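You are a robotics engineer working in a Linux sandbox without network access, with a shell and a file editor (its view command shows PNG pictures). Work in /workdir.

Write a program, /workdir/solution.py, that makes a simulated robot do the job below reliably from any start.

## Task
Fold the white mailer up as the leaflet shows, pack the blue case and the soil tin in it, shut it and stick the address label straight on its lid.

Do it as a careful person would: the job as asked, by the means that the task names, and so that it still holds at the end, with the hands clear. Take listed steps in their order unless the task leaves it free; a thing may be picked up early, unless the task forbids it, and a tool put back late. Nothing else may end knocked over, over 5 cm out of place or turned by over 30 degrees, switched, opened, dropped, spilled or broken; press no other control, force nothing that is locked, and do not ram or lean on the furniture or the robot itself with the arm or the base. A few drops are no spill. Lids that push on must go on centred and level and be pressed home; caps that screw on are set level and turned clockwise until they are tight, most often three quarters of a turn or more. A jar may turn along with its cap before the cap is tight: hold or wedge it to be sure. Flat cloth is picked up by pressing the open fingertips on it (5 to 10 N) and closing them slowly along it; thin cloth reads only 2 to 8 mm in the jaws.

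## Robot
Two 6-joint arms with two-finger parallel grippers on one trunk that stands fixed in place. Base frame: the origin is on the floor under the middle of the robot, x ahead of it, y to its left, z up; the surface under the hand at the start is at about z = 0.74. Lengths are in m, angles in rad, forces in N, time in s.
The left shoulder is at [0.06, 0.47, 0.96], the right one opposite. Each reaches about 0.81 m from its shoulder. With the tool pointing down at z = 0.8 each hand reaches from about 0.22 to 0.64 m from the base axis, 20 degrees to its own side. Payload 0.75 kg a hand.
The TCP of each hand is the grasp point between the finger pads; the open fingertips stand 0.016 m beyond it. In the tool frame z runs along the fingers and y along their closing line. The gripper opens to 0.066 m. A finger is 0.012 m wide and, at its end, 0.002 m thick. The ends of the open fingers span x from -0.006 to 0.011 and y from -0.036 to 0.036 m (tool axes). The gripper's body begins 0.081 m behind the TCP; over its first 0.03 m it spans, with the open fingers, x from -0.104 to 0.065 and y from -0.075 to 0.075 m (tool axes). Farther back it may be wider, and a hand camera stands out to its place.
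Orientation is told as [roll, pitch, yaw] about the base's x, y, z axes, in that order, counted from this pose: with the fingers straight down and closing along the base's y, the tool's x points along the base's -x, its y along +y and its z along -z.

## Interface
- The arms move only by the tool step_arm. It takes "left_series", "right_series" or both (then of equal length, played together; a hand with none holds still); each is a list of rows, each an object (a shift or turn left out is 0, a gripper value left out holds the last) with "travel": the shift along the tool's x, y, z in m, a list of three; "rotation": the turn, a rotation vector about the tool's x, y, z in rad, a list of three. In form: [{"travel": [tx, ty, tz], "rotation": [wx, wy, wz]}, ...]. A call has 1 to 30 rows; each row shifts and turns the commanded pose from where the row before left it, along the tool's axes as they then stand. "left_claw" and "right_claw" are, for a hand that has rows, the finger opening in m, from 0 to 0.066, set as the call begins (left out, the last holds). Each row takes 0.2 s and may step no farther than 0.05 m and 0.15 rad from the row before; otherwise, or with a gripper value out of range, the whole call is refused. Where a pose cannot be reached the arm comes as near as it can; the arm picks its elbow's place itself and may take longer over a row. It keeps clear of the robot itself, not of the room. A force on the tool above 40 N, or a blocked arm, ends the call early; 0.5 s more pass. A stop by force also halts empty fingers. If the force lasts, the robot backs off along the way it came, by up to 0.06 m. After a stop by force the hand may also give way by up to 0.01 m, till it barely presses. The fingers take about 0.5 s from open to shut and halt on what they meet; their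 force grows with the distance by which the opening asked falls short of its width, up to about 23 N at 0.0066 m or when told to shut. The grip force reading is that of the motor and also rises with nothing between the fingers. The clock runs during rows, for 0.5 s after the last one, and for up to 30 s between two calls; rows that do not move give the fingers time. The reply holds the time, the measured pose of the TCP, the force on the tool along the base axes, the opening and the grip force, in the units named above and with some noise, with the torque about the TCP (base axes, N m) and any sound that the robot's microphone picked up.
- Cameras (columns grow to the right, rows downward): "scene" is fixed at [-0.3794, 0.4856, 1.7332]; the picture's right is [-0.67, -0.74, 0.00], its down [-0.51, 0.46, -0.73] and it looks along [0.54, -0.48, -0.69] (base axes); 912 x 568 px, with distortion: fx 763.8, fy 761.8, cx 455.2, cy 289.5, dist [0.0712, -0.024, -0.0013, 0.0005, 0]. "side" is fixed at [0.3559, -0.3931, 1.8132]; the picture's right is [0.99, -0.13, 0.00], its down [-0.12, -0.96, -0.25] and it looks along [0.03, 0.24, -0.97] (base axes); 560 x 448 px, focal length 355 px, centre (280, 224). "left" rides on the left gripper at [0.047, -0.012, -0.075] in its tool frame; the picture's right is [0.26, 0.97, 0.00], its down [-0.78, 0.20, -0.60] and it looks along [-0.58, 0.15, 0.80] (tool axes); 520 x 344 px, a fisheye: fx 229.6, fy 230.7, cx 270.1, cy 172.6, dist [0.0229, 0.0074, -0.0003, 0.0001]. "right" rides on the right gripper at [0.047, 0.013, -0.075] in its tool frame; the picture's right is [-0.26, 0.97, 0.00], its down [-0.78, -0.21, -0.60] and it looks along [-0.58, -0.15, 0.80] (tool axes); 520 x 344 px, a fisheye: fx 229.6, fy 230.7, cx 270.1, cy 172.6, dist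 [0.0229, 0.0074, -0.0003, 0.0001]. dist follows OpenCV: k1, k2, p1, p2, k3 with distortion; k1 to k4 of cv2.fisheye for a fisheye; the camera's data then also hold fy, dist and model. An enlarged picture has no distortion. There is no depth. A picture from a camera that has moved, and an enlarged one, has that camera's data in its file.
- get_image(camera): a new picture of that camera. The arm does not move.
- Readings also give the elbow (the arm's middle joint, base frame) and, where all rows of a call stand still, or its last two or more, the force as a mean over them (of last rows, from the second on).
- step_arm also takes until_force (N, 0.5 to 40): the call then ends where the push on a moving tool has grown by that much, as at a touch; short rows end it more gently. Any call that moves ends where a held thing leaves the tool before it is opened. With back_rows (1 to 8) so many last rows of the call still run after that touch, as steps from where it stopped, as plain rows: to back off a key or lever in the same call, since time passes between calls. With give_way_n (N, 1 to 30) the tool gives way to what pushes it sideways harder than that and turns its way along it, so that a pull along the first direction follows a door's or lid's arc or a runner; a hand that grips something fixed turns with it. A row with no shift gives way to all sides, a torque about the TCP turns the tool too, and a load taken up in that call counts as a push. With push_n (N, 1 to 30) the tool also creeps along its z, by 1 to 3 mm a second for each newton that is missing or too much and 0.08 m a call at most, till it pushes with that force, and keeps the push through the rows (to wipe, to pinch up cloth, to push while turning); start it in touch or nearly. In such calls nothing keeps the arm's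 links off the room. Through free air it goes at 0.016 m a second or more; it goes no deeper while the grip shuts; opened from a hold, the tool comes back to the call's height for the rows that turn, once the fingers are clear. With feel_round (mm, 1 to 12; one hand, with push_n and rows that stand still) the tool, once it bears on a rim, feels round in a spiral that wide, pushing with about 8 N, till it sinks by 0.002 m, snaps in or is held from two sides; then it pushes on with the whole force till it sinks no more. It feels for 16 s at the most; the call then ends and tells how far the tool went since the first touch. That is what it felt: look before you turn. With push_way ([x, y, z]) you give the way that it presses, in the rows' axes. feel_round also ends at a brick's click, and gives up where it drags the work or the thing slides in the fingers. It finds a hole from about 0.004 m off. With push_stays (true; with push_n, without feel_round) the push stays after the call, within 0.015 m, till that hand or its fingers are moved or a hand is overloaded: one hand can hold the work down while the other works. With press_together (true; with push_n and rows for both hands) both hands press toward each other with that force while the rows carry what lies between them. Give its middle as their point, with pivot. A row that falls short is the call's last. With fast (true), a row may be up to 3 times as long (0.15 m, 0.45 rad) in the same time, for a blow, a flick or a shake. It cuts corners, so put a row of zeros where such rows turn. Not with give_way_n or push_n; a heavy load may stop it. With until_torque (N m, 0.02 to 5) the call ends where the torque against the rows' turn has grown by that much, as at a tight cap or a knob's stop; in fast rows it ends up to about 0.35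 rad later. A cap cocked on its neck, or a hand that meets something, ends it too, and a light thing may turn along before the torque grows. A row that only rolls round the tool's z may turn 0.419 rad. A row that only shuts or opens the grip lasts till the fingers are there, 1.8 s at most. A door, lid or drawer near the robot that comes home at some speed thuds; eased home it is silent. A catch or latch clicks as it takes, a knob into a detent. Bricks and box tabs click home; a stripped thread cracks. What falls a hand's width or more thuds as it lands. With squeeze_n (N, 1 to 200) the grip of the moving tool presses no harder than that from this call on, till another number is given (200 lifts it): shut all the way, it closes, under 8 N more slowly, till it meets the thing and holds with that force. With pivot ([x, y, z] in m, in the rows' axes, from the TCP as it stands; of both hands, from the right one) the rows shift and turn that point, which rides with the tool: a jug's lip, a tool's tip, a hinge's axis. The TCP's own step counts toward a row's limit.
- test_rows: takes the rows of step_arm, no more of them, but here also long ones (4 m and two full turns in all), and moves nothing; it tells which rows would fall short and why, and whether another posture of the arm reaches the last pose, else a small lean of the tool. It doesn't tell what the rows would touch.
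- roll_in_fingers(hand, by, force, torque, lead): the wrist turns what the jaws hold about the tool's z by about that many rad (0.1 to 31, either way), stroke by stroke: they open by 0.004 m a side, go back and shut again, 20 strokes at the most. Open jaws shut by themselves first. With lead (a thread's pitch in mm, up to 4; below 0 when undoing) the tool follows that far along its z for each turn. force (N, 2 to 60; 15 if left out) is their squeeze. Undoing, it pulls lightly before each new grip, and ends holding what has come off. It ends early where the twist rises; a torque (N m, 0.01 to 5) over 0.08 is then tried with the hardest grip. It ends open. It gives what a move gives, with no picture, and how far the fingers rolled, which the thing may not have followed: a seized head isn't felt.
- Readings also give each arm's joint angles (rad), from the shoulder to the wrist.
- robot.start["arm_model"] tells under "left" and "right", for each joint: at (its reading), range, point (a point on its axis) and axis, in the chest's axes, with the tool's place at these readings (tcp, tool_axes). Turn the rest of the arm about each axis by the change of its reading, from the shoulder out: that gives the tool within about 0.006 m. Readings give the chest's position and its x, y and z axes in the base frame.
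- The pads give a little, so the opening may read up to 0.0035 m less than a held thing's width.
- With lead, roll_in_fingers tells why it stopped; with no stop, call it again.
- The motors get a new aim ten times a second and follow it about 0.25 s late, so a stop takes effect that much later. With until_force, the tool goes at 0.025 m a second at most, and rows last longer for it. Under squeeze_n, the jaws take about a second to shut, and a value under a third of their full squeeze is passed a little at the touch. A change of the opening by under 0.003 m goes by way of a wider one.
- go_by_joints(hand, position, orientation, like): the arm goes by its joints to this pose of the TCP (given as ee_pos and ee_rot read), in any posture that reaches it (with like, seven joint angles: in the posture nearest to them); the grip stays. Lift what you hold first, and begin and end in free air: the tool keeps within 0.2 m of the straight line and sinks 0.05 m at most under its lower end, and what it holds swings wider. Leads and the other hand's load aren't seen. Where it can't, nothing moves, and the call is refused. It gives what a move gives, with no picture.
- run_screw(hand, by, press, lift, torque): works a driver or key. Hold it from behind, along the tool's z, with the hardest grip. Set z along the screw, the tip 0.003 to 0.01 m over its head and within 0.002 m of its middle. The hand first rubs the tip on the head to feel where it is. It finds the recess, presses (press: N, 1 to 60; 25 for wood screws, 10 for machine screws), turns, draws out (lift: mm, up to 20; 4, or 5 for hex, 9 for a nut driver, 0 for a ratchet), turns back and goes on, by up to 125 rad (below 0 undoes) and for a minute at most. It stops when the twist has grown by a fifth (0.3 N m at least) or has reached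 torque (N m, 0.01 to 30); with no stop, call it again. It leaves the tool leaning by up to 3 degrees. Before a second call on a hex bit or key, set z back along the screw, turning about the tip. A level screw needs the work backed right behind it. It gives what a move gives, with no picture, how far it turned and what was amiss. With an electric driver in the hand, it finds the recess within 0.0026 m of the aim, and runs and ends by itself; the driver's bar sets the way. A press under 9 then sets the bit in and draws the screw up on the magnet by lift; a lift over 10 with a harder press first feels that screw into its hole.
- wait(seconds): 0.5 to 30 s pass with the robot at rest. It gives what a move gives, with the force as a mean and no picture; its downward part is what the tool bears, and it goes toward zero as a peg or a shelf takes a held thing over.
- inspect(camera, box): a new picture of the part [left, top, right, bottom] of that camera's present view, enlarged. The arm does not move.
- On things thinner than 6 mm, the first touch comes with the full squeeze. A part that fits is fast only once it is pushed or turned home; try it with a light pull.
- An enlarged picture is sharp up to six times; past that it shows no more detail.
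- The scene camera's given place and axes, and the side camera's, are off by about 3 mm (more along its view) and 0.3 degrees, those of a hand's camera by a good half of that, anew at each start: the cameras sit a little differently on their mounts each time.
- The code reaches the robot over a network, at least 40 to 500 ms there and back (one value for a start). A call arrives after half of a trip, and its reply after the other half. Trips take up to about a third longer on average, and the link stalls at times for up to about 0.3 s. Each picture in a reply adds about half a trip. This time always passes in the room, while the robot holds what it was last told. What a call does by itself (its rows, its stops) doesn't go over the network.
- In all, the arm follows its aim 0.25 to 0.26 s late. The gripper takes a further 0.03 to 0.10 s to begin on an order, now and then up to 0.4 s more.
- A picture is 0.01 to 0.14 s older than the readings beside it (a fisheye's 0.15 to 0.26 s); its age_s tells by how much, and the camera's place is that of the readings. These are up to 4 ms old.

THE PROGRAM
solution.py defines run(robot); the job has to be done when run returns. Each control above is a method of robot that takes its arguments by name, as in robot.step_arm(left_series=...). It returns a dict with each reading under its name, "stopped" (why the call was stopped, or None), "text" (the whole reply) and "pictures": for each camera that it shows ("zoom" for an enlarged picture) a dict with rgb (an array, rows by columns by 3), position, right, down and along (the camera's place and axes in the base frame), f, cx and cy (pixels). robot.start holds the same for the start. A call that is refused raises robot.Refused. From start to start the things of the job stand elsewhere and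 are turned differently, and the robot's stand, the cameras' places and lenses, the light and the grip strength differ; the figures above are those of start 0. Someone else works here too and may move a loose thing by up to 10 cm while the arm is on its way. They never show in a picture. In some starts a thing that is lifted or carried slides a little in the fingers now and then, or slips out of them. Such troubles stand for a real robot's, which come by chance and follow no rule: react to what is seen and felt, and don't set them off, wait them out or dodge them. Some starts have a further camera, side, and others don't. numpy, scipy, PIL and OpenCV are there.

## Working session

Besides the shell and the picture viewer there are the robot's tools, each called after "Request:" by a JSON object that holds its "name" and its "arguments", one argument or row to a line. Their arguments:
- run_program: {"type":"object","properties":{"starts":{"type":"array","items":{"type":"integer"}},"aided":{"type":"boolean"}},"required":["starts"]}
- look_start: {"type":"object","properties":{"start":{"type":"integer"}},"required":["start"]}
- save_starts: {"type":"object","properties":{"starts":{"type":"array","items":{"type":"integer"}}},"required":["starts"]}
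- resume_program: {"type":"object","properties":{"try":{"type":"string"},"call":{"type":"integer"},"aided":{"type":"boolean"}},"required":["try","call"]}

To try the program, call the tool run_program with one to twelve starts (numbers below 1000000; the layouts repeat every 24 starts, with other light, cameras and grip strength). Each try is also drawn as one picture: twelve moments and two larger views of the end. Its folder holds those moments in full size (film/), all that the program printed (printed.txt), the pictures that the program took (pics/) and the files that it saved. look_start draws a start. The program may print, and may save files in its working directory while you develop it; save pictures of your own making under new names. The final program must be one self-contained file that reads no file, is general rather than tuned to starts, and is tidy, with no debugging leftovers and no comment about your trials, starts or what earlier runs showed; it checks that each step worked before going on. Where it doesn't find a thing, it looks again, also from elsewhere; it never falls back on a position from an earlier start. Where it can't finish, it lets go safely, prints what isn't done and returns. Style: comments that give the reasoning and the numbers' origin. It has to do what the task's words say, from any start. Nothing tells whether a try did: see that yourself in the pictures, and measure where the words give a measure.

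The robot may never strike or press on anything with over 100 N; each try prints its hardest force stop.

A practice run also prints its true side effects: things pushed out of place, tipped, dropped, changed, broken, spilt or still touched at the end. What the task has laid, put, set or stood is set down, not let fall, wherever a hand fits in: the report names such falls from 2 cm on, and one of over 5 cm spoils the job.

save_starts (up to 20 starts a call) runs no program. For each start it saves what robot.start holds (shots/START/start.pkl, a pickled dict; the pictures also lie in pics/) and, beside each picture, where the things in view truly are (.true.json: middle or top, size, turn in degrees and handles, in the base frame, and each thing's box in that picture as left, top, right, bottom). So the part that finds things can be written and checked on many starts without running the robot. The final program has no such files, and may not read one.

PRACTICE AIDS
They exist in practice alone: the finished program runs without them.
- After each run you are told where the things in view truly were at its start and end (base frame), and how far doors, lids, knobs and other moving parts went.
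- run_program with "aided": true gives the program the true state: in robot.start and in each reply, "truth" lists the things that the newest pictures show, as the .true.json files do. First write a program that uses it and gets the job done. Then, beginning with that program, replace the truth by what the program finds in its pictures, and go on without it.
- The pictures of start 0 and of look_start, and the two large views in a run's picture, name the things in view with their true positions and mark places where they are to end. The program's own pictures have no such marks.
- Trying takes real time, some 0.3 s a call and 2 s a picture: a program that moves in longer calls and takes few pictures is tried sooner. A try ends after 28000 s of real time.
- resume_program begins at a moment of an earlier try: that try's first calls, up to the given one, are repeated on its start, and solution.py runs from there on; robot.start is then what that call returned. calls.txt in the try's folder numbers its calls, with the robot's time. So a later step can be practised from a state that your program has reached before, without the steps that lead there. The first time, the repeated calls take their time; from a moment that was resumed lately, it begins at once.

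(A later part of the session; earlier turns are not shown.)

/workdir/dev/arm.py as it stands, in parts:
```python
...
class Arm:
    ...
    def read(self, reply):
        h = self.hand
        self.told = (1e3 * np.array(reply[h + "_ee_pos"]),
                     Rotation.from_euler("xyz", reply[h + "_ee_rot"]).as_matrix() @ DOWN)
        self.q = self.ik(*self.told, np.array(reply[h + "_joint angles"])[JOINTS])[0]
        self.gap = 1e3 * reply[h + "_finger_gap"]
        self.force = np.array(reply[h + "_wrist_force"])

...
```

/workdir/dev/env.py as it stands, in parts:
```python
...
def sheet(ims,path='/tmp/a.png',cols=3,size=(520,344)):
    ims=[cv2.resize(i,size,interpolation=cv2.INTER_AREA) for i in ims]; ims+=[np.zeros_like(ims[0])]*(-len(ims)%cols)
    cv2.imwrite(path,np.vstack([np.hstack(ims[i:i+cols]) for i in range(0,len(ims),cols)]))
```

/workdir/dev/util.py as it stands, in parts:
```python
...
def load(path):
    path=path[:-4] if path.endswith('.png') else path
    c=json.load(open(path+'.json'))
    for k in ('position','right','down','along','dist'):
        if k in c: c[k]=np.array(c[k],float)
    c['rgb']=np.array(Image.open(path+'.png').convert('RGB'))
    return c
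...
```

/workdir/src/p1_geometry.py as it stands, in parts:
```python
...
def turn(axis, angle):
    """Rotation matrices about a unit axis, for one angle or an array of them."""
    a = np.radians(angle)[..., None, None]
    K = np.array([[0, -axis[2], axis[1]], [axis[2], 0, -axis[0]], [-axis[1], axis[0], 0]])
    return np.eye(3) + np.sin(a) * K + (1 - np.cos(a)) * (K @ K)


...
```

```bash
cd /workdir; cat dev/B.py dev/C.py dev/D.py dev/run1.py dev/env.py dev/build.py; cat /tmp/t5.py; ls runs | tail -50
```

```text
from L import *
def M(t,k=.62): return k*np.radians(9+.42*t)
def overfold(b,h,n,big,toward,tw=0,to=168,dwell=1,t1=14,k=.28,down=13,rest=88,share=.6):
    c,out,L=FLAP(n); o=OTHER[h]; r=43; Rr=lambda t:upright(out,big,t,tw,toward); R=Rr(10); b.skip=(n,)
    lo={h:corner(R,out,50)}; e=c+out*(L+7); e[2]=ZT[h]-1.5
    b.go(**{h:[(e+65*Z,R),e+8*Z]},claw={h:50},pt=lo,push={h:(0,0,0)}); b.go(**{h:e},pt=lo,step=4,hold=1)
    def mv(P,t,g,f=1,**kw):
        a=np.radians(t); F=f*M(t,k)/r*1e3*(Z*np.cos(a)-out*np.sin(a)); lo={h:corner(R,out,g)}
        b.go(**{h:P,o:stay(b,o)},pt=lo,claw={h:g},push={h:F,o:-share*F*[1,1,0]-down*Z},ramp=True,**kw); b.show(f'{n}{t}',pt=lo)
    U=lambda t:c+out*(L*np.cos(np.radians(t))-9)+Z*max(ZT[h]-3,L*np.sin(np.radians(t))-11)
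    mv([U(t) for t in (10,20,30,40,50)],50,50,step=9)
    mv([U(60)]+arc(c,out,r,63,90),90,50,step=9)
    P=arc(c,out,r,90,130); mv([P[0]]+[(p,Rr(10+(t1-10)*(i+1)/len(P))) for i,p in enumerate(P)],130,26,step=12)
    mv(arc(c,out,r,130,to),to,26,step=12,hold=5*dwell)
    P=arc(c,out,r+2,to,80); mv(P,80,26,f=0,step=15)
    b.go(**{h:P[-1]+30*Z+12*out},pt={h:corner(R,out,26)},step=20); setA(b,**{n:rest}); b.skip=(); b.show('rest')
def swing(b,h,to=150,r=42,z=36,dwell=3):
    s=SG[h]; n=h[0].upper()+'FE'; b.skip=(n,)
    def P(f,up=0):
        Q=rz(s*f); return P3(b,h,s*90,-62,z+up)+Q@[s*r,0,0],Q@tool(-Z,Y,s*X)
    b.fly(**{h:P(0,45)},claw={h:30}); b.go(**{h:P(0)},step=15)
    b.go(**{h:P(0)},claw={h:0},hold=3); b.show('gripped',[h])
    for F in ((15,30,45),(60,75,90),(105,120,135,to)):
        b.go(**{h:[P(f) for f in F]},step=15,rstep=.14,hold=0 if F[-1]<to else 5*dwell); b.show('swung',[h])
    b.go(**{h:[P(f) for f in np.linspace(to,88,5)[1:]]},rstep=.14); setA(b,**{n:85})
    b.go(**{h:P(88)},claw={h:20},hold=1); b.go(**{h:P(88,55)}); b.skip=(); b.show('ear')
def stage1(b):
    parks(b); lift(b,'right','RBE',Y,-Y,0,12); b.reframe()
    lift(b,'right','RIW',Y,-Y); b.reframe(); park(b,'right')
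    lift(b,'left','LBE',Y,-Y,0,12); b.reframe(); lift(b,'left','LIW',Y,-Y); b.reframe(); park(b,'left')
    for h in ('right','left'):
        o=OTHER[h]; press(b,o,-SG[h]*72,20,22,flip=180); b.reframe()
        fold(b,h,h[0].upper()+'BE',Y,-Y,0,to=165,rest=85); park(b,h); unhold(b,o); park(b,o)
    drag(b,378,0,-90); parks(b); b.show('stage1')
def floor(b,h,x,y,F=12,gap=10):
    R=lean(90+90*SG[h],27,180); b.fly(**{h:((x+SG[h]*45,y,110),R)}); hold(b,h,(x,y),90+90*SG[h],27,180,gap=gap,F=F,up=75); b.reframe()
def leave(b,h): unhold(b,h,up=100); p,R=b.tip(h,TIP,True); b.go(**{h:(SG[h]*170,0,130)})
def stage2(b):
    b.fly(left=((-40,-80,120),tool(-Z,Y,-X)))
    lift(b,'left','FW',-X,-X); b.reframe(); b.go(left=(-70,-90,100))
    floor(b,'right',40,16,13)
    overfold(b,'left','FW',-X,-X,12); b.reframe()
    swing(b,'left'); b.go(left=(-170,-20,130)); leave(b,'right')
    floor(b,'left',-32,5); swing(b,'right'); b.go(right=(170,-20,130)); leave(b,'left'); b.show('stage2')
def earp(b,h,th,phi,r=38,e=40):
    s=SG[h]; W=rx(th)@ry(-s*phi)
    return P3(b,h,s*90,59,1.5)+W@[s*e,r,0]
def stage3(b,to=92,phi=112,k=.35):
    h,o='left','right'; R=pose(1,17,10); p=P3(b,o,32,0,3.5)
    b.fly(right=(p+[20,-20,95],R),claw={o:0}); b.go(right=p+8*Z); b.go(right=p,step=4,push={o:(0,0,-13)},hold=1); b.reframe(); b.show('holder')
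    crank2(b)
def Rt(t,f=83): return rx(t)@ry(f-90)@rx(-t)@pose(-1,0,min(-8+t,22+(t-30)*.1))
def crank2(b,to=86,phi=95):
    h,o='left','right'; b.skip=('LBE',)
    def F(t):
        ps=np.radians(t+45); return .25/.054*np.array([0,-np.sin(ps),np.cos(ps)])
    b.fly(left=((-120,60,120),Rt(0))); grip(b,h,earp(b,h,0,83,39,38),Rt(0),N=200,back=50)
    for T in ((6,12),(21,30),(40,50,60),(70,80,90)):
        f=F(T[-1]); setA(b,BW=T[0]-10)
        if T[0]==40: b.go(left=stay(b,h),claw={h:0},kw={'squeeze_n':11},hold=2); b.show('soft',[h])
        b.go(**{h:[(earp(b,h,t,83,38,37),Rt(t)) for t in T],o:stay(b,o)},step=6,push={h:f,o:-.7*f*[0,1,0]-13*Z},ramp=True); b.show('crank')
    setA(b,BW=to); t=90
    for i in range(3):
        if hasattr(b,'dry'): break
        e=to-ang(b,'back wall')
        if abs(e)<1.5: break
        t+=e; b.go(left=earp(b,h,t,83,38,37),step=4,hold=1); b.show('trim',[h])
    b.go(left=stay(b,h),claw={h:0},kw={'squeeze_n':200},hold=2); b.show('firm',[h])
    p=stay(b,o); b.go(right=[p+10*Z,p+[12,-5,66],p+[130,-15,76]],push={o:(0,0,0)}); b.show('alone')
    p,R=b.tip(h,TIP,True); c=np.array([-90,59,0])
    b.go(left=[(c+rz(f)@(p-c),rz(f)@R) for f in (phi-83,)],push={h:(0,0,-6)},hold=2,ramp=True); b.show('twisted'); b.reframe()
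def ears2(b):
    for h in ('left','right'):
        o=OTHER[h]; floor(b,o,SG[o]*25,50,gap=30); swing(b,h); b.fly(**{h:((SG[h]*170,-10,130),lean(90+90*SG[h],20,180))}); leave(b,o)
def pass1(b,h,y=-18):
    s=SG[h];out=s*X;S=h[0].upper();b.skip+=(S+'IW',S+'WT',S+'OW');H=[h];P=lambda *a:[P3(b,h,s*x,y,z) for x,z in a]
    R=pose(s,10,5);lo={h:corner(R,out,50)}
    b.go(**{h:[(P((223,110))[0],R)]+P((223,9))},claw={h:50},pt=lo,push={h:(0,0,0)})
    b.go(**{h:P((223,1.5))},pt=lo,step=4,hold=1)
    b.go(**{h:P((210,2),(203,18),(194,30),(178,50))},pt=lo,step=9);b.show('r1',H,lo)
    b.go(**{h:P((158,70),(128,90),(96,98))},pt=lo,step=14);b.show('r2',H,lo)
    lo={h:corner(R,out,32)}
    b.go(**{h:[(p,pose(s,20,5)) for p in P((78,97),(62,88),(50,72))]},pt=lo,step=12,claw={h:32},hold=5);b.show('r3',H,lo)
    b.go(**{h:P((70,100),(110,135),(200,140))},pt=lo,step=30);b.show('r4',H,lo)
def pass2(b,h,y=-18):
    s=SG[h];out=s*X;S=h[0].upper();H=[h];P=lambda *a:[P3(b,h,s*x,y,z) for x,z in a]
    R=pose(s,20,5);hi={h:corner(R,-out,66)}
    b.go(**{h:[(P((160,125))[0],R)]+P((155,82))},claw={h:66},pt=hi)
    b.go(**{h:P((120,85),(85,88),(62,84),(50,74))},pt=hi,step=12);b.show('v1',H,hi)
    for gap,o,x,z in((58,18,46,60),(52,12,48,46),(44,5,55,33),(38,0,59,20),(32,0,65,10)):
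        R=pose(s,o,5);hi={h:tipof(R,-out,gap)}
        b.go(**{h:(P((x,z))[0],R)},claw={h:gap},pt=hi,step=7);b.show('v',H,hi)
    b.go(**{h:P((87,12))},claw={h:0},step=3,hold=2);b.show('squeezed',H)
    b.go(**{h:P((89,12))},claw={h:16},hold=1)
    b.go(**{h:P((89,72))},step=20); b.go(**{h:P((88,70))},claw={h:3},hold=1)
    b.go(**{h:P((88,61))},step=3,push={h:(0,0,-8)},hold=2); b.show('press',H)
    b.go(**{h:P((88,80))},push={h:(0,0,0)})
def holdside(b,h,y=-18,F=8,fwd=5):
    s=SG[h]; R=pose(s,0,fwd); p=P3(b,h,s*89.5,y,38)
    b.go(**{h:[(p+45*Z,R),p]},claw={h:28},step=20)
    b.go(**{h:p},claw={h:0},hold=3); b.go(**{h:p},push={h:(0,0,-F)},hold=1); b.show('holds',[h]); b.reframe()
def unside(b,h):
    p=stay(b,h); b.go(**{h:p},claw={h:28},push={h:(0,0,0)},hold=1); b.go(**{h:[p+45*Z,p+[SG[h]*80,0,90]]})
if __name__=='__main__':
    b=Dry(390,0,-90);parks(b);b.A=dict(RBE=85,LBE=85,RIW=10,LIW=10,FW=82,LFE=85,RFE=85);b.acc=None;stage3(b);pass1(b,'right');pass2(b,'right')
from B import *
def state(b):
    if not getattr(b,'A',0): b.A=dict(FW=84,BW=84,ROW=90,LOW=90,RWT=80,LWT=80,RIW=100,LIW=100,RFE=90,LFE=90,RBE=90,LBE=90)
    for t in b.last.get('truth',[]):
        if 'now' in t: b.A[''.join(w[0] for w in t['name'].split()[2:]).upper()]=t['now']
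    b.reframe()
def on(b,n,p,**k):
    R,t=geo.panels(dict(b.A,**k))[n][0]; return R@np.array(p,float)+t,R
def seat(b,h,y=-18):
    s=SG[h];P=lambda x,z:P3(b,h,s*x,y,z)
    b.go(**{h:P(89.5,72)},step=25); b.go(**{h:P(88,70)},claw={h:3},hold=1)
    b.go(**{h:P(88,60)},step=3,push={h:(0,0,-8)},hold=2); b.show('press',[h])
    b.go(**{h:P(88,80)},push={h:(0,0,0)})
def tuck(b,h='right',to=110,r=38,x=50,dwell=0):
    s=SG[h]; b.skip=('TF',)
    def P(t,back=0):
        p,R=on(b,'TF',(s*(x+back),231.5+r,1.5),TF=t); return p,R@tool(-s*X,Z,-Y)
    b.fly(**{h:P(0,60)},claw={h:40}); b.go(**{h:P(0)},step=20); b.show('at',[h])
    b.go(**{h:P(0)},claw={h:0},hold=3); b.show('gripped',[h])
    for T in ((15,30),(45,60),(75,90),(100,to)):
        b.go(**{h:[P(t) for t in T]},step=12,rstep=.14); b.show('tw')
    b.go(**{h:[P(t) for t in np.linspace(to,.55*to,5)[1:]]},rstep=.14); setA(b,TF=.55*to)
    b.go(**{h:P(.55*to)},claw={h:24},hold=1); b.go(**{h:P(.55*to,70)}); b.skip=(); b.show('tucked')
def wing(b,h,r=42,u=56,tilt=25,dwell=3):
    s=SG[h]; n=h[0].upper()+'LW'; b.skip=(n,'L')
    Rl=on(b,'L',(0,0,0))[1]; R=Rl@tool(-s*X*np.cos(np.radians(tilt))-Y*np.sin(np.radians(tilt)),Z,Y); nrm=Rl@Z
    def W(t,r=r,off=0): return on(b,n,(s*(82.5+r),117+u,-off),**{n:t})[0]
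    k={h:tipof(R,nrm,66)}
    b.fly(**{h:(W(0,r+50,15),R)},claw={h:66},pt=k); b.go(**{h:W(0,r,10)},pt=k); b.show('at',[h],k)
    for T in ((0,15,30),(45,60),(75,90),(105,120,135)):
        b.go(**{h:[W(t) for t in T]},pt=k,step=10); b.show('sweep',pt=k)
    for g,t in((50,142),(36,147),(24,155)):
        k={h:tipof(R,nrm,g)}; b.go(**{h:W(t)},pt=k,claw={h:g},hold=1); b.show('vee',pt=k)
    p=on(b,'L',(s*42,117+u,4.5))[0]
    b.go(**{h:p},claw={h:0},hold=5*dwell,push={h:(0,0,-6)}); b.show('squeezed'); setA(b,**{n:172})
def unwing(b):
    P={h:b.tip(h,TIP,True) for h in HANDS}; nrm=on(b,'L',(0,0,0))[1]@Z
    b.go(**{h:P[h][0]+22*nrm for h in HANDS},claw={h:66 for h in HANDS},hold=2,push={h:(0,0,0) for h in HANDS}); setA(b,RLW=95,LLW=95)
    b.go(**{h:[P[h][0]*[0,1,1]+22*nrm+SG[h]*100*X,P[h][0]*[0,1,1]+22*nrm+SG[h]*150*X+30*Z] for h in HANDS},step=20); b.skip=(); b.show('wings')
def away(b,h): b.fly(**{h:((SG[h]*170,-18,130),pose(SG[h],0,5))})
WN={'right':'RLW','left':'LLW'}
def wgrip(b,h,t,back=0,l=41,r=37,u=75):
    s=SG[h];n=WN[h];p,R=on(b,n,(s*(82.5+r),117+u,1.5),**{n:t})
    R=R@tool(-Y*np.cos(np.radians(l))-s*X*np.sin(np.radians(l)),Z,-s*X); return p-back*R[:,2],R
def wtwist(b,to=108,rest=58):
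    b.skip=('RLW','LLW')
    b.fly(**{h:wgrip(b,h,0,60) for h in HANDS},claw={h:40 for h in HANDS}); b.go(**{h:wgrip(b,h,0) for h in HANDS},step=20); b.show('at')
    b.go(**{h:wgrip(b,h,0) for h in HANDS},claw={h:0 for h in HANDS},hold=3); b.show('gripped')
    for h in ('right','left'):
        for T in ((15,30,45),(60,75,90),(100,to)):
            b.go(**{h:[wgrip(b,h,t) for t in T]},step=12,rstep=.14,hold=10*(T[-1]==to)); b.show('tw')
        b.go(**{h:[wgrip(b,h,t) for t in np.linspace(to,rest,5)[1:]]},rstep=.14); setA(b,**{WN[h]:rest})
    b.go(**{h:wgrip(b,h,rest) for h in HANDS},claw={h:24 for h in HANDS},hold=1); b.go(**{h:wgrip(b,h,rest,60) for h in HANDS}); b.skip=(); b.show('twisted')
def wvee(b,r=30,u=62,tilt=25,dwell=3,rest=58,yaw=12):
    b.skip=('RLW','LLW','L'); Rl=on(b,'L',(0,0,0))[1]; nrm=Rl@Z
    RR=lambda h,yaw:Rl@ry(SG[h]*yaw)@tool(-SG[h]*X*np.cos(np.radians(tilt))-Y*np.sin(np.radians(tilt)),Z,Y)
    R={h:RR(h,yaw) for h in HANDS}
    def W(h,t,off=0): return on(b,WN[h],(SG[h]*(82.5+r),117+u,-off),**{WN[h]:t})[0]
    K=lambda g:{h:tipof(R[h],nrm,g) for h in HANDS}; k=K(42)
    if hasattr(b,'dry'): print([(h,b.Rb.T@b.Rb@R[h][:,2]) for h in HANDS])
    b.fly(**{h:(W(h,rest)+SG[h]*45*X+15*Z,R[h]) for h in HANDS},claw={h:42 for h in HANDS},pt=k)
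    b.go(**{h:W(h,rest)+SG[h]*10*X for h in HANDS},pt=k); b.show('at',pt=k)
    for T in ((rest,75,90),(105,),(120,)):
        b.go(**{h:[W(h,t) for t in T] for h in HANDS},pt=k,step=8,push={h:-SG[h]*X*6*(T[-1]-55)/80 for h in HANDS},ramp=True); b.show('sweep',pt=k)
    for g,t,f in((30,130,5),(22,142,3)):
        k=K(g); b.go(**{h:(W(h,t),RR(h,yaw/2)) for h in HANDS},pt=k,claw={h:g for h in HANDS},hold=1,push={h:-SG[h]*f*X for h in HANDS},ramp=True); b.show('vee',pt=k)
    b.go(**{h:(on(b,'L',(SG[h]*52,117+u,4.5))[0],RR(h,0)) for h in HANDS},claw={h:0 for h in HANDS},hold=5*dwell,push={h:(0,0,0) for h in HANDS}); b.show('squeezed')
    unwing(b)
def wv1(b,h,r=30,u=62,tilt=25,dwell=3,rest=58,yaw=12):
    b.skip=('RLW','LLW','L'); Rl=on(b,'L',(0,0,0))[1]; nrm=Rl@Z; o=OTHER[h]; s=SG[h]; n=WN[h]
    RR=lambda yaw:Rl@ry(s*yaw)@tool(-s*X*np.cos(np.radians(tilt))-Y*np.sin(np.radians(tilt)),Z,Y)
    R=RR(yaw); W=lambda t:on(b,n,(s*(82.5+r),117+u,0),**{n:t})[0]
    K=lambda g:{h:tipof(R,nrm,g)}; k=K(42); ps=lambda f:{h:-s*X*f,o:s*X*f*.8}
    b.fly(**{h:(W(rest)+s*45*X+15*Z,R)},claw={h:42},pt=k)
    b.go(**{h:W(rest)+s*10*X},pt=k); b.show('at',pt=k)
    for T in ((rest,75,90),(105,),(120,)):
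        b.go(**{h:[W(t) for t in T],o:stay(b,o)},pt=k,step=8,push=ps(6*(T[-1]-55)/80),ramp=True); b.show('sweep',pt=k)
    for g,t,f in((30,130,5),(22,142,3)):
        k=K(g); b.go(**{h:(W(t),RR(yaw/2)),o:stay(b,o)},pt=k,claw={h:g},hold=1,push=ps(f),ramp=True); b.show('vee',pt=k)
    b.go(**{h:(on(b,'L',(s*52,117+u,4.5))[0],RR(0)),o:stay(b,o)},claw={h:0},hold=5*dwell,push=ps(0)); b.show('squeezed')
def steer(b,L,T,L0,r=40,x=-15,kl=.33,kt=.33):
    p,R=on(b,'TF',(x,231.5+r,0),L=L,TF=T); A=[on(b,'L',(0,117,1.5),L=L)[0],on(b,'TF',(0,231.5,1.5),L=L,TF=T)[0]]
    M=np.array([kl*np.radians(min(L-L0,9+.42*L))*.6,kt*np.radians(T-53)])*1e3
    f=np.linalg.solve([[-(p-a)[2],(p-a)[1]] for a in A],M)
    return p,np.r_[0,f],-R[:,2]
def shut(b):
    h,o='right','left'; b.skip=('TF',); RR=lambda f:pose(1,22-f*.4,f); L0=b.A['L']
    lid=lambda L,u=25,off=0:on(b,'L',(-32,117+u,-off),L=L)[0]; Rl=lambda a:tool((.72,-.2,-.66),(0,-.85,.5),Z)
    p,_,n=steer(b,L0,53,L0)
    b.fly(right=(p+40*Z,RR(5)),left=(lid(L0)+[-20,25,50],Rl(6)),claw={h:0,o:0})
    b.go(right=p+8*Z,left=lid(L0,off=8),learn=True); b.show('at')
    def to(path,f,N):
        F=steer(b,*path[-1],L0)[1]; L=path[-1][0]
        b.go(right=[(steer(b,L,T,L0)[0]+2*steer(b,L,T,L0)[2],RR(f)) for L,T in path],left=[(lid(l,off=5),Rl(max(0,6-f/3))) for l,_ in path],step=6,push=dict(right=F,left=N*on(b,'L',(0,0,0),L=L)[1]@Z-N*.3*Y),ramp=True); setA(b,L=L,TF=path[-1][1]); b.show(f'{path[-1]} {F.round()}')
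    to([(L0,53),(L0+8,62),(L0+14,75)],10,1); to([(48,88),(54,97)],18,3); to([(62,101)],25,4); to([(70,101)],25,5); to([(76,100)],25,5)
    p=stay(b,h); b.go(right=[p-15*Y+3*Z,p-35*Y+25*Z],left=lid(80),push={h:(0,0,0),o:(0,-2,-12)},ramp=True,step=8); b.show('let go')
    p=on(b,'L',(15,215,0),L=94)[0]; b.go(right=[(p+70*Z-30*Y,RR(10)),p+50*Z]); b.go(right=p,step=8,push={h:(0,0,-8)},ramp=True,hold=3); setA(b,L=96,TF=88); b.show('home')
    b.go(left=stay(b,o)+[-60,0,80],push={o:(0,0,0)}); b.go(right=p+60*Z,push={h:(0,0,0)},step=6,hold=5); b.show('free')
if __name__=='__main__':
    b=Dry(392,-9,-92);state(b);away(b,'left');away(b,'right');b.acc=None;b.A.update(TF=53,L=27,RLW=95,LLW=95)
    shut(b)
from C import *
def thing(b,n): return [t for t in b.last['truth'] if t['name']==n]
def lab(b):
    for t in thing(b,'address label'): print('   label',(b.Rb.T@(1e3*np.array(t['centre'])-b.o)).round(),t['yaw'],t['tilt'],t['size'],t['foot_top_z'],[(k,v) for k,v in t.items() if k not in('name','centre','yaw','tilt','size','foot_top_z','box')])
def LR(az,el): return tool((np.cos(np.radians(az))*np.cos(np.radians(el)),np.sin(np.radians(az))*np.cos(np.radians(el)),-np.sin(np.radians(el))),Z,Y)
def pick(b,az=3,el=30):
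    h='left'; R=LR(az,el); p=np.array([-22,-37,73.]); back=R[:,2]*[1,1,0]
    b.fly(left=(p-45*back+50*Z,R),claw={h:22}); b.go(left=p-40*back,learn=True); b.go(left=p,step=10,hold=1); b.show('at',[h]); lab(b)
    b.snap('scene',at=(0,-10,70),size=80); b.snap('left')
    b.go(left=p,claw={h:0},hold=4); b.show('shut',[h]); lab(b); b.snap('scene',at=(0,-10,70),size=80)
    b.go(left=p+[0,-10,10],step=4,hold=1); b.show('peel',[h]); lab(b); b.snap('scene',at=(0,-10,70),size=80)
    b.go(left=p+[0,-20,50],step=8,hold=1); b.show('up',[h]); lab(b); b.snap('scene',at=(0,-10,100),size=100); b.snap('left')
def lay(b,az=3,el=30):
    h,o='left','right'; R=LR(az,el); g=np.array([-22,-37+8,0.]); z=59
    b.fly(left=(g+[11,0,z+75],R),right=((110,0,130),pose(1,20,5)),claw={o:0})
    b.go(left=g+[11,0,z+50],learn=True); b.show('hover'); lab(b)
    b.go(left=g+[11,0,z+36],step=5,hold=1); b.show('touch',[h]); lab(b); b.snap('scene',at=(0,0,70),size=110)
    b.go(left=[g+[6,0,z+25],g+[2.5,0,z+15]],step=5,hold=1); b.show('half',[h]); lab(b)
    b.go(left=g+[0,0,z+6],step=4,hold=1); b.show('low',[h]); lab(b); b.snap('scene',at=(0,0,70),size=110)
    p=np.array([22,8,z+.7]); b.go(right=[p+[10,0,40],p+8*Z]); b.go(right=p,step=4,push={o:(0,0,-4)},hold=2); b.show('press'); lab(b); b.snap('scene',at=(0,0,70),size=110)
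    b.go(left=g+[0,0,z+8],claw={h:10},hold=2); b.show('open',[h]); lab(b); b.snap('scene',at=(0,0,70),size=110)
    b.go(left=[g+[-10,-6,z+8],g+[-30,-15,z+12],g+[-60,-15,z+40]],step=8); b.show('out',[h]); lab(b); b.snap('scene',at=(0,0,70),size=110)
    b.go(right=[p+10*Z,p+[60,0,80]],push={o:(0,0,0)}); b.show('free'); lab(b); b.snap('scene',at=(0,0,70),size=110)
import sys,pickle,time; sys.path.insert(0,'/workdir/dev')
import build; S=build.module(); globals().update({k:v for k,v in S.__dict__.items() if k[0]!='_'})
np.set_printoptions(suppress=True,precision=1,linewidth=200)
LOOKS=[((330,170,150),(0,-.3,-1),X,-Y),((430,120,130),(.25,-.25,-1),Y,-X),((300,70,140),(.1,0,-1),Y,X),((400,200,170),(0,-.8,-.6),X,Y),((330,130,130),(-.3,.25,-1),Y,X),((400,30,130),(.3,-.4,-1),Y,X)]
def run(robot):
    r=Rig(robot); T={t['name']:t for t in robot.start['truth']}; log=[]; V=[]
    old=Hand.learn
    def learn(h):
        log.append((h.side,h.q+h.offset,h.way.copy(),h.run.copy(),h.joints(h.aim)-h.q,h.pose().p-h.goal.p)); old(h)
    Hand.learn=learn
    r.mailer=locate(list(r.wide.values()),r.mailer,260,180)
    for h in r.hands.values(): r.park(h)
    for n in r.wide:
        V.append(('wide',r.picture(n))); V.append(('blank',r.zoom(n,r.mailer.points())))
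    for h in r.hands.values():
        V.append(('park',r.picture(h.name)))
        for p,f,c,b in LOOKS:
            m=np.array([1,-h.side,1]); P=Pose(m*p,tool(m*f,c,m*b))
            if h.leeway(P)<0: print('skip',p,h.leeway(P)); continue
            r.fly(h,P); e=h.pose().p-h.goal.p; r.arrive(h.to()); print(h.name,p,e,h.pose().p-h.goal.p)
            V.append(('look',r.picture(h.name)))
            if len(V)%3==0:
              for d in (30*Z,20*X-30*Z,-20*X+10*Y): r.go(h.to(h.goal+d),free=True)
        r.park(h)
    for n in r.wide:
        for t in('blue case','address label'):
            if t in T: V.append((t,r.zoom(n,1e3*np.array(T[t]['centre'])-TABLE+block((-90,90),(-90,90),(0,1)))))
    for t,h in (('blue case',r.hands[1]),('address label',r.hands[-1])):
        c=1e3*np.array(T[t]['centre'])-TABLE; d=unit((c-h.shoulder)*[1,1,0]); R=tool(-Z+.3*d,np.cross(Z,d),d)
        r.fly(h,Pose(c,R).back(125)); r.arrive(h.to()); V.append((t,r.picture(h.name)))
    r.robot=None; pickle.dump((r,V,log,T),open('data.pkl','wb')); print(robot.wait(seconds=.5)['t'])
import sys,pickle,json,time,glob,os; sys.path.insert(0,'/workdir/dev')
import build; S=build.module(); globals().update({k:v for k,v in S.__dict__.items() if k[0]!='_'})
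np.set_printoptions(suppress=True,precision=1,linewidth=200)
def overlay(view,shape,reach=3,size=None):
    im=view.rgb[...,::-1].copy(); m=match(view,shape,shape.frames(),reach)
    if len(m.points):
        for u,f,o in zip(view.pixels(m.points),m.found,m.open):
            if abs(u).max()<3000: cv2.circle(im,tuple(np.rint(u*4).astype(int).tolist()),6,(0,0,255) if f else (0,255,255) if o else (255,128,0),-1,shift=2)
    return im
def sheet(ims,path='/tmp/a.png',cols=3,size=(520,344)):
    ims=[cv2.resize(i,size,interpolation=cv2.INTER_AREA) for i in ims]; ims+=[np.zeros_like(ims[0])]*(-len(ims)%cols)
    cv2.imwrite(path,np.vstack([np.hstack(ims[i:i+cols]) for i in range(0,len(ims),cols)]))
import glob,types,sys
def text(): return ''.join(open(f).read() for f in sorted(glob.glob('/workdir/src/p*.py'))).rstrip()+'\n'
def module():
    if 'sol' in sys.modules: return sys.modules['sol']
    m=types.ModuleType('sol'); sys.modules['sol']=m; t=text()
    import linecache; linecache.cache['sol.py']=(len(t),None,t.splitlines(True),'sol.py')
    exec(compile(t,'sol.py','exec'),m.__dict__); return m
if __name__=='__main__': open('/workdir/solution.py','w').write(text())
import sys; sys.path.insert(0,'/workdir/dev')
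from env import *
for k in (3,15,13):
    r,V,log,T=pickle.load(open(f'runs/077_start{k}/data.pkl','rb'))
    for n,v in V:
        R,G,B=np.moveaxis(cv2.GaussianBlur(v.rgb.astype(np.float32),(0,0),.7),-1,0); v.layers={"blue": 2 * (B-R) / (B+R+ 40), "red": np.log(R + 30), "grey": 3 * np.log(R+G+B + 90)}
    U=[v for n,v in V if n in('blank','park','look')]; m=r.mailer
    fit([v for v in U if not v.camera.hand],m,dict(x=30,y=30,yaw=10))
    fit(U,m,dict(x=10,y=10,yaw=2),(40,30,20,12,8,5,3,3,2),calibrate=True)
    for th in loose_things():
        w=T[th.name]; c=1e3*np.array(w['centre']); key='address label' if 'label' in th.name else 'blue case'
        def rep(tag,views,cen,span):
            t=time.time(); s,f=spot(views,th,cen,span,th.frame.p[2]); print(f' {tag} {s:.2f}',f.p[:2]-c[:2],round(wrap(np.degrees(np.arctan2(f.R[1,0],f.R[0,0]))-w['yaw'],180))*(not th.round),end='' if span<200 else f' {time.time()-t:.1f}s')
        print(k,th.name,end='')
        cen=(430,330 if key[0]=='a' else -300)
        rep('all',[v for n,v in V if n in('wide','park','look')]+list(r.wide.values()),cen,300)
        rep('noside',[v for n,v in V+[('wide',r.wide['scene'])] if n in('wide','park','look') and v.camera is not r.cameras['side']],cen,300)
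        for n,v in V:
            if n==key: rep('|',[v],c,100)
        print()
036_start14
037_start14
038_start14
039_start14
040_start14
041_start14
042_start14
043_start14
044_start14
045_start14
046_start0
046_start1
046_start14
046_start2
046_start3
046_start4
047_start14
048_start14
049_start14
050_start14
051_start14
052_start14
053_start14
054_start14
055_start14
056_start14
057_start14
058_start14
059_start14
060_start14
061_start14
062_start14
063_start14
064_start14
065_start14
066_start14
067_start14
068_start14
069_start14
070_start14
071_start14
072_start14
073_start14
074_start14
075_start14
076_start14
077_start0
077_start13
077_start15
077_start3
```

```bash
cd /workdir; cat dev/geo.py; sed -n 1,40p dev/arm.py; cat dev/seq.py | head -20; python - <<'E'
import re
s=open('/tmp/t5.py').read().replace("for n,v in V:\n        R,G,B","for n,v in V+list(r.wide.items()):\n        R,G,B")
open('/tmp/t5.py','w').write(s)
E
time python /tmp/t5.py
```

```text
from arm import *
from scipy.spatial import cKDTree
def boxpts(x,y,z,d=9):
    g=[np.linspace(a,b,max(2,int((b-a)/d)+1)) for a,b in(x,y,z)]
    P=np.stack(np.meshgrid(*g,indexing='ij'),-1).reshape(-1,3)
    return P[((P==P.min(0))|(P==P.max(0))).any(1)]
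BODY={'rail':boxpts((-20,25),(-76,76),(-99,-73)),'plate':boxpts((-35,32),(-50,50),(-104,-97)),'cam':boxpts((45,66),(-22,22),(-94,-71)),
 'mount':boxpts((-110,-35),(-26,26),(-137,-94)),'motor':boxpts((-35,20),(-22,22),(-215,-99))}
def finger(gap,sg):
    P=[]
    for d in np.arange(0,90,4.):
        s=min(d/66,1)
        for x in np.linspace(-3.5-24.5*s,8.5+20.5*s,3+int(s*5)):
            for y in(6*d/73,2+min(24*d/51,24)): P.append([x,sg*(gap/2+y),16-d])
    return np.array(P)
def parts(gap): return dict(BODY,fp=finger(gap,1),fm=finger(gap,-1))
def cloud(p,R,gap): return p+np.vstack(list(parts(gap).values()))@R.T
def armcloud(a,q,gap):
    p,R=a.fk(q); Rr,t=np.eye(3),np.zeros(3);pts=[]
    for ax,c,d in zip(a.axis,a.point,q-a.at):
        Q=turn(ax*d);pts.append(Rr@c+t);t,Rr=t+Rr@(c-Q@c),Rr@Q
    return cloud(p,R,gap),np.linspace(pts[2],pts[4],12)
# card: name -> (parent, hinge point, hinge axis, polygon) for the right half; mirrored for the left
def panels(A):
    """A: angles by short names FW BW L T  and per side (R/L): FE BE OW WT IW LW"""
    out={}
    def sub(T,c,ax,a):
        Q=turn(np.array(ax,float)*np.radians(a));c=np.array([*c,1.5]);return T[0]@Q,T[0]@(c-Q@c)+T[1]
    def put(n,T,poly): out[n]=(T,np.array(poly,float))
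    I=(np.eye(3),np.zeros(3));g=lambda k:A.get(k,0)
    put('floor',I,[(-93,-59),(93,-59),(93,59),(-93,59)])
    F=sub(I,(0,-59),(-1,0,0),g('FW'));B=sub(I,(0,59),(1,0,0),g('BW'));L=sub(B,(0,117),(1,0,0),g('L'));T=sub(L,(0,231.5),(1,0,0),g('TF'))
    put('FW',F,[(-91.5,-59),(-91.5,-117.3),(91.5,-117.3),(91.5,-59)]);put('BW',B,[(-91.5,59),(91.5,59),(91.5,117),(-91.5,117)])
    put('L',L,[(-83.5,117),(83.5,117),(83.5,231.5),(-83.5,231.5)]);put('TF',T,[(-78.5,231.5),(78.5,231.5),(78.5,270),(65,284.5),(-65,284.5),(-78.5,270)])
    for n,s in(('R',1),('L',-1)):
        m=lambda P,sy=1:[(s*x,sy*y) for x,y in P];ax=(0,-s,0)
        ear=[(90,62),(146.3,66),(146.3,99.3),(121,113.5),(90,115.3)]
        put(n+'FE',sub(F,(s*90,0),ax,g(n+'FE')),m(ear,-1));put(n+'BE',sub(B,(s*90,0),ax,g(n+'BE')),m(ear))
        put(n+'LW',sub(L,(s*82.5,0),ax,g(n+'LW')),m([(82.5,120),(99,126),(114,140),(132.5,168.5),(132.5,208.5),(82.5,225.5)]))
        O=sub(I,(s*93,0),ax,g(n+'OW'));W=sub(O,(s*151,0),ax,g(n+'WT'));N=sub(W,(s*158,0),ax,g(n+'IW'))
        put(n+'OW',O,m([(93,-60.8),(151,-60.8),(151,60.8),(93,60.8)]));put(n+'WT',W,m([(151,-57),(158,-57),(158,57),(151,57)]))
        put(n+'IW',N,m([(158,-57),(216,-53.8),(216,53.8),(158,57)]))
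    return out
def sdist(panel,P):
    """distance of points from a panel's 3 mm slab"""
    (R,t),poly=panel;Q=(P-t)@R;a=poly;b=np.roll(poly,-1,0);e=b-a
    u=np.clip(((Q[:,None,:2]-a)*e).sum(2)/(e*e).sum(1),0,1);d=np.linalg.norm(Q[:,None,:2]-a-u[...,None]*e,axis=2).min(1)
    cr=e[:,0]*(Q[:,None,1]-a[:,1])-e[:,1]*(Q[:,None,0]-a[:,0]);ins=(cr>=0).all(1)|(cr<=0).all(1)
    return np.hypot(np.where(ins,0,d),Q[:,2]-1.5)-1.5
def near(p,R,gap,A,lim=6):
    o=[];pn=panels(A)
    for k,P in parts(gap).items():
        P=p+P@R.T
        if P[:,2].min()<lim+3 and k[0]!='f' or P[:,2].min()<-1: o.append(f'{k}-table {P[:,2].min():.0f}')
        for n,x in pn.items():
            d=sdist(x,P)
            if d.min()<lim: o.append(f'{k}-{n} {d.min():.0f}'+(f'@{16-((P[d.argmin()]-p)@R)[2]:.0f}' if k[0]=='f' else ''))
    return ', '.join(o)
def draw(scenes,path='/tmp/v.png',k=.75):
    import cv2
    rows=[]
    for A,hands in scenes:
        col=[]
        for M in(np.array([[1,0,0],[0,-1,0.]]),np.array([[1,0,0],[0,0,-1.]]),np.array([[0,1,0],[0,0,-1.]])):
            top=M[1,1]!=0;im=np.full((300 if top else 200,400,3),255,np.uint8);o=np.array([200,170 if top else 190])
            f=lambda P:(o+k*P@M.T).astype(np.int32)
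            for (R,t),poly in panels(A).values(): cv2.polylines(im,[f(np.c_[poly,np.full(len(poly),1.5)]@R.T+t)],True,(0,0,0))
            for (p,R,g),c in zip(hands,((255,0,0),(0,0,255))):
                for P in parts(g).values(): cv2.polylines(im,[cv2.convexHull(f(p+P@R.T))],True,c)
            col.append(im)
        rows.append(np.vstack(col))
    cv2.imwrite(path,np.hstack(rows))
import numpy as np
from scipy.spatial.transform import Rotation

HANDS = ("left", "right")
DOWN = np.diag([-1.0, 1.0, -1.0])      # tool axes at roll = pitch = yaw = 0
JOINTS = [0, 1, 3, 4, 5, 6]            # the third reading belongs to no joint
TIP = np.array([2.5, 0.0, 16.0])       # middle of the fingertips in the tool frame, mm


def turn(w):
    """Rotation matrix of a rotation vector."""
    a = float(np.sqrt(w[0] * w[0] + w[1] * w[1] + w[2] * w[2]))
    if a < 1e-12:
        return np.eye(3)
    K = np.array([[0, -w[2], w[1]], [w[2], 0, -w[0]], [-w[1], w[0], 0]]) / a
    return np.eye(3) + np.sin(a) * K + (1 - np.cos(a)) * K @ K


def rotvec(R):
    return Rotation.from_matrix(R).as_rotvec()


def rx(deg): return turn([np.radians(deg), 0, 0])
def ry(deg): return turn([0, np.radians(deg), 0])
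def rz(deg): return turn([0, 0, np.radians(deg)])


def lean(az, tilt, spin=0.0):
    """Tool axes: fingers `tilt` degrees off straight down toward azimuth `az`."""
    return rz(az) @ ry(-tilt) @ DOWN @ rz(spin)


class Arm:
    """Kinematics of one arm in mm, with its joint offsets and its friction."""

    def __init__(self, start, hand):
        m = start["arm_model"][hand]
        chest = 1e3 * np.array(start["chest position"])
        self.hand = hand
        self.at = np.array(m["at"])[JOINTS]
from fold import *
def park(b,h,y=20): b.go(**{h:((SG[h]*200,y,140),upright(SG[h]*X,Y,20))},step=45)
def parks(b,y=20): b.go(**{h:((SG[h]*200,y,140),upright(SG[h]*X,Y,20)) for h in HANDS},step=45)
def part1(b):
    parks(b); drag(b,310,-12,-106); parks(b); b.show('dragged')
    lift(b,'right','TF',-X,X,10,10); b.reframe()
    lift(b,'right','RLW',Y,-Y,10,28,31); b.reframe()
    lift(b,'right','RBE',Y,-Y,0,12); b.reframe(); park(b,'right',100)
    hold(b,'left',(-55,145),0,27,180); b.reframe()
    fold(b,'right','TF',-X,X,28,t1=15,dwell=1)
    fold(b,'right','RLW',Y,-Y,5,dwell=1)
    unhold(b,'left',up=15);hold(b,'left',(-55,88),0,27,180,up=15); b.reframe()
    fold(b,'right','RBE',Y,-Y,0,to=155)
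    unhold(b,'left'); park(b,'right'); b.show('end')
def part2(b):
    drag(b,303,-8,-79); park(b,'right'); b.show('dragged')
    lift(b,'left','LLW',Y,-Y,10,28,31); b.reframe()
    lift(b,'left','LBE',Y,-Y,0,12); b.reframe(); park(b,'left',100)
    hold(b,'right',(25,150),180,27,180); b.reframe()
    fold(b,'left','LLW',Y,-Y,0,dwell=1,t1=33)
3 blue case all 0.64 [-2.5  5. ] -1 3.6s noside 0.33 [-2.5  5. ] -1 3.3s | 0.74 [-1.5  3. ] 1 | 0.81 [-1.5  3. ] -1 | 0.67 [0.  4.5] 1
3 soil tin all 0.33 [-64. -44.] 0 0.6s noside 0.33 [-64. -44.] 0 0.5s | 0.53 [-1.5  3. ] 0 | 0.49 [-1.5  4.5] 0 | 0.49 [-39.    1.5] 0
3 address label all 0.80 [-4.   4.5] 0 2.7s noside 0.80 [-5.5  4.5] 0 2.7s | 0.89 [-4.5  4.5] 0 | 0.61 [-4.5  3. ] 0 | 0.83 [-4.5  4.5] 0
15 blue case all 0.61 [-4.5 -2.5] 0 3.4s noside 0.37 [-3.  -5.5] 0 3.2s | 0.21 [-6.  -1.5] -2 | 0.78 [-4.5 -3. ] 0 | 0.66 [-4.5 -3. ] 0
15 soil tin all 0.79 [-4.5 -3.5] 0 0.5s noside 0.57 [-4.5 -5. ] 0 0.5s | 0.56 [-4.5 -1.5] 0 | 0.80 [-4.5 -3. ] 0 | 0.41 [-4.5 -3. ] 0
15 address label all 0.79 [ 0. -1.] 0 3.0s noside 0.79 [ 0. -1.] 0 2.7s | 0.83 [-1.5 -3. ] 0 | 0.49 [-3.  -1.5] 2 | 0.87 [ 0.  -1.5] 0
13 blue case all 0.71 [ 0.  -0.5] 1 3.2s noside 0.71 [ 0.  -0.5] 1 3.4s | 0.76 [0. 0.] 1 | 0.73 [-1.5 -1.5] 1 | 0.59 [-1.5  0. ] 1
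13 soil tin all 0.75 [0.  0.5] 0 0.6s noside 0.62 [0.  0.5] 0 0.6s | 0.60 [0. 3.] 0 | 0.78 [0. 0.] 0 | 0.65 [-1.5  0. ] 0
13 address label all 0.85 [1.  0.5] 0 2.8s noside 0.84 [ 1. -1.] 0 2.5s | 0.88 [0. 0.] 0 | 0.75 [0. 0.] 0 | 0.88 [1.5 0. ] 0
real	0m50.511s
user	1m4.219s
sys	0m1.137s
```

```bash
cd /workdir; cat > /tmp/t6.py <<'E'
import sys; sys.path.insert(0,'/workdir/dev')
from env import *
ims=[]
for k in (3,15,13):
    r,V,log,T=pickle.load(open(f'runs/077_start{k}/data.pkl','rb'))
    ims+=[v.rgb[...,::-1] for n,v in V if n=='blue case']
sheet(ims)
for k in range(24):
    T={t['name']:t for f in glob.glob(f'shots/{k}/pics/*.true.json') for t in (lambda j: j if isinstance(j,list) else j.get('things',j))(json.load(open(f)))}
    try:
        c,t=T['blue case'],T['soil tin']; d=1e3*(np.array(t['centre'])-c['centre']); print(k,np.array(c['centre'])*1e3,c['yaw'],turn(Z,-c['yaw'])@d, np.array(T['address label']['centre'])*1e3,T['address label']['yaw'],np.array(T['white mailer']['centre'])*1e3,T['white mailer']['yaw'])
    except Exception as e: print(k,e,list(T)[:3])
E
python /tmp/t6.py
```

```text
0 [ 405. -456.  757.] -154.0 [ -0.1 -77.8   0. ] [311. 242. 815.] -68.0 [ 439. -110.  741.] 46.0
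1 [ 585. -362.  757.] -108.0 [  1.  -77.5   0. ] [329. 293. 815.] -81.0 [341. -37. 741.] -111.0
2 [ 510. -519.  757.] -162.0 [ -0.  -77.8   0. ] [337. 205. 815.] -96.0 [ 312. -183.  741.] -88.0
3 [ 560. -356.  757.] 145.0 [ -0.2 -78.2   0. ] [365. 363. 815.] -86.0 [341. -35. 741.] -88.0
4 [ 563. -176.  757.] 39.0 [ -0.3 -78.2   0. ] [352. 433. 815.] -61.0 [388. 128. 741.] -88.0
5 [ 432. -366.  757.] 40.0 [  0.5 -78.7   0. ] [299. 265. 815.] -96.0 [ 269. -142.  741.] -84.0
6 [ 528. -396.  757.] 166.0 [ -0.  -78.3   0. ] [388. 290. 815.] -115.0 [351. -84. 741.] -96.0
7 [ 386. -299.  757.] -1.0 [ -0.6 -78.    0. ] [308. 358. 815.] -107.0 [323.  -4. 741.] -65.0
8 [ 442. -445.  757.] 85.0 [ -0.2 -78.3   0. ] [350. 249. 815.] -93.0 [ 387. -114.  741.] -110.0
9 [ 466. -488.  757.] -141.0 [ -0.3 -78.2   0. ] [344. 252. 815.] -60.0 [ 374. -111.  741.] -127.0
10 [ 556. -223.  757.] 84.0 [ -0.8 -78.5   0. ] [399. 421. 815.] -98.0 [341.  10. 741.] -82.0
11 [ 546. -345.  757.] -122.0 [  0.7 -78.5   0. ] [405. 376. 815.] -104.0 [365. -39. 741.] -108.0
12 [ 292. -422.  757.] 96.0 [ -0.1 -77.4   0. ] [301. 312. 815.] -89.0 [407. -28. 741.] 160.0
13 [ 457. -148.  757.] 87.0 [  0.1 -78.1   0. ] [306. 436. 815.] -78.0 [303.  80. 741.] -92.0
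14 [ 468. -297.  757.] 19.0 [  0.8 -77.5   0. ] [312. 359. 815.] -76.0 [324.   5. 741.] -89.0
15 [ 595. -245.  757.] -58.0 [ -0.2 -77.7   0. ] [310. 457. 815.] -70.0 [391. 154. 741.] -76.0
16 [ 359. -322.  757.] 69.0 [  0.  -78.2   0. ] [369. 362. 815.] -111.0 [481.  73. 741.] 81.0
17 [ 544. -471.  757.] -123.0 [  0.7 -78.2   0. ] [301. 206. 815.] -92.0 [ 307. -110.  741.] -64.0
18 [ 630. -351.  757.] -78.0 [ -0.2 -77.7   0. ] [343. 223. 815.] -56.0 [ 365. -123.  741.] -95.0
19 [ 550. -398.  757.] 179.0 [  0.4 -78.    0. ] [305. 348. 815.] -96.0 [366. -39. 741.] -83.0
20 [ 450. -315.  757.] -54.0 [  0.2 -78.    0. ] [348. 336. 815.] -101.0 [340. -15. 741.] -93.0
21 [ 373. -302.  757.] 12.0 [ -0.4 -78.6   0. ] [338. 349. 815.] -111.0 [364.   9. 741.] -115.0
22 [ 542. -293.  757.] 175.0 [  0.8 -78.2   0. ] [344. 325. 815.] -90.0 [337. -50. 741.] -67.0
23 [ 395. -430.  757.] -140.0 [ -0.3 -78.1   0. ] [321. 286. 815.] -75.0 [322. -27. 741.] -114.0
```

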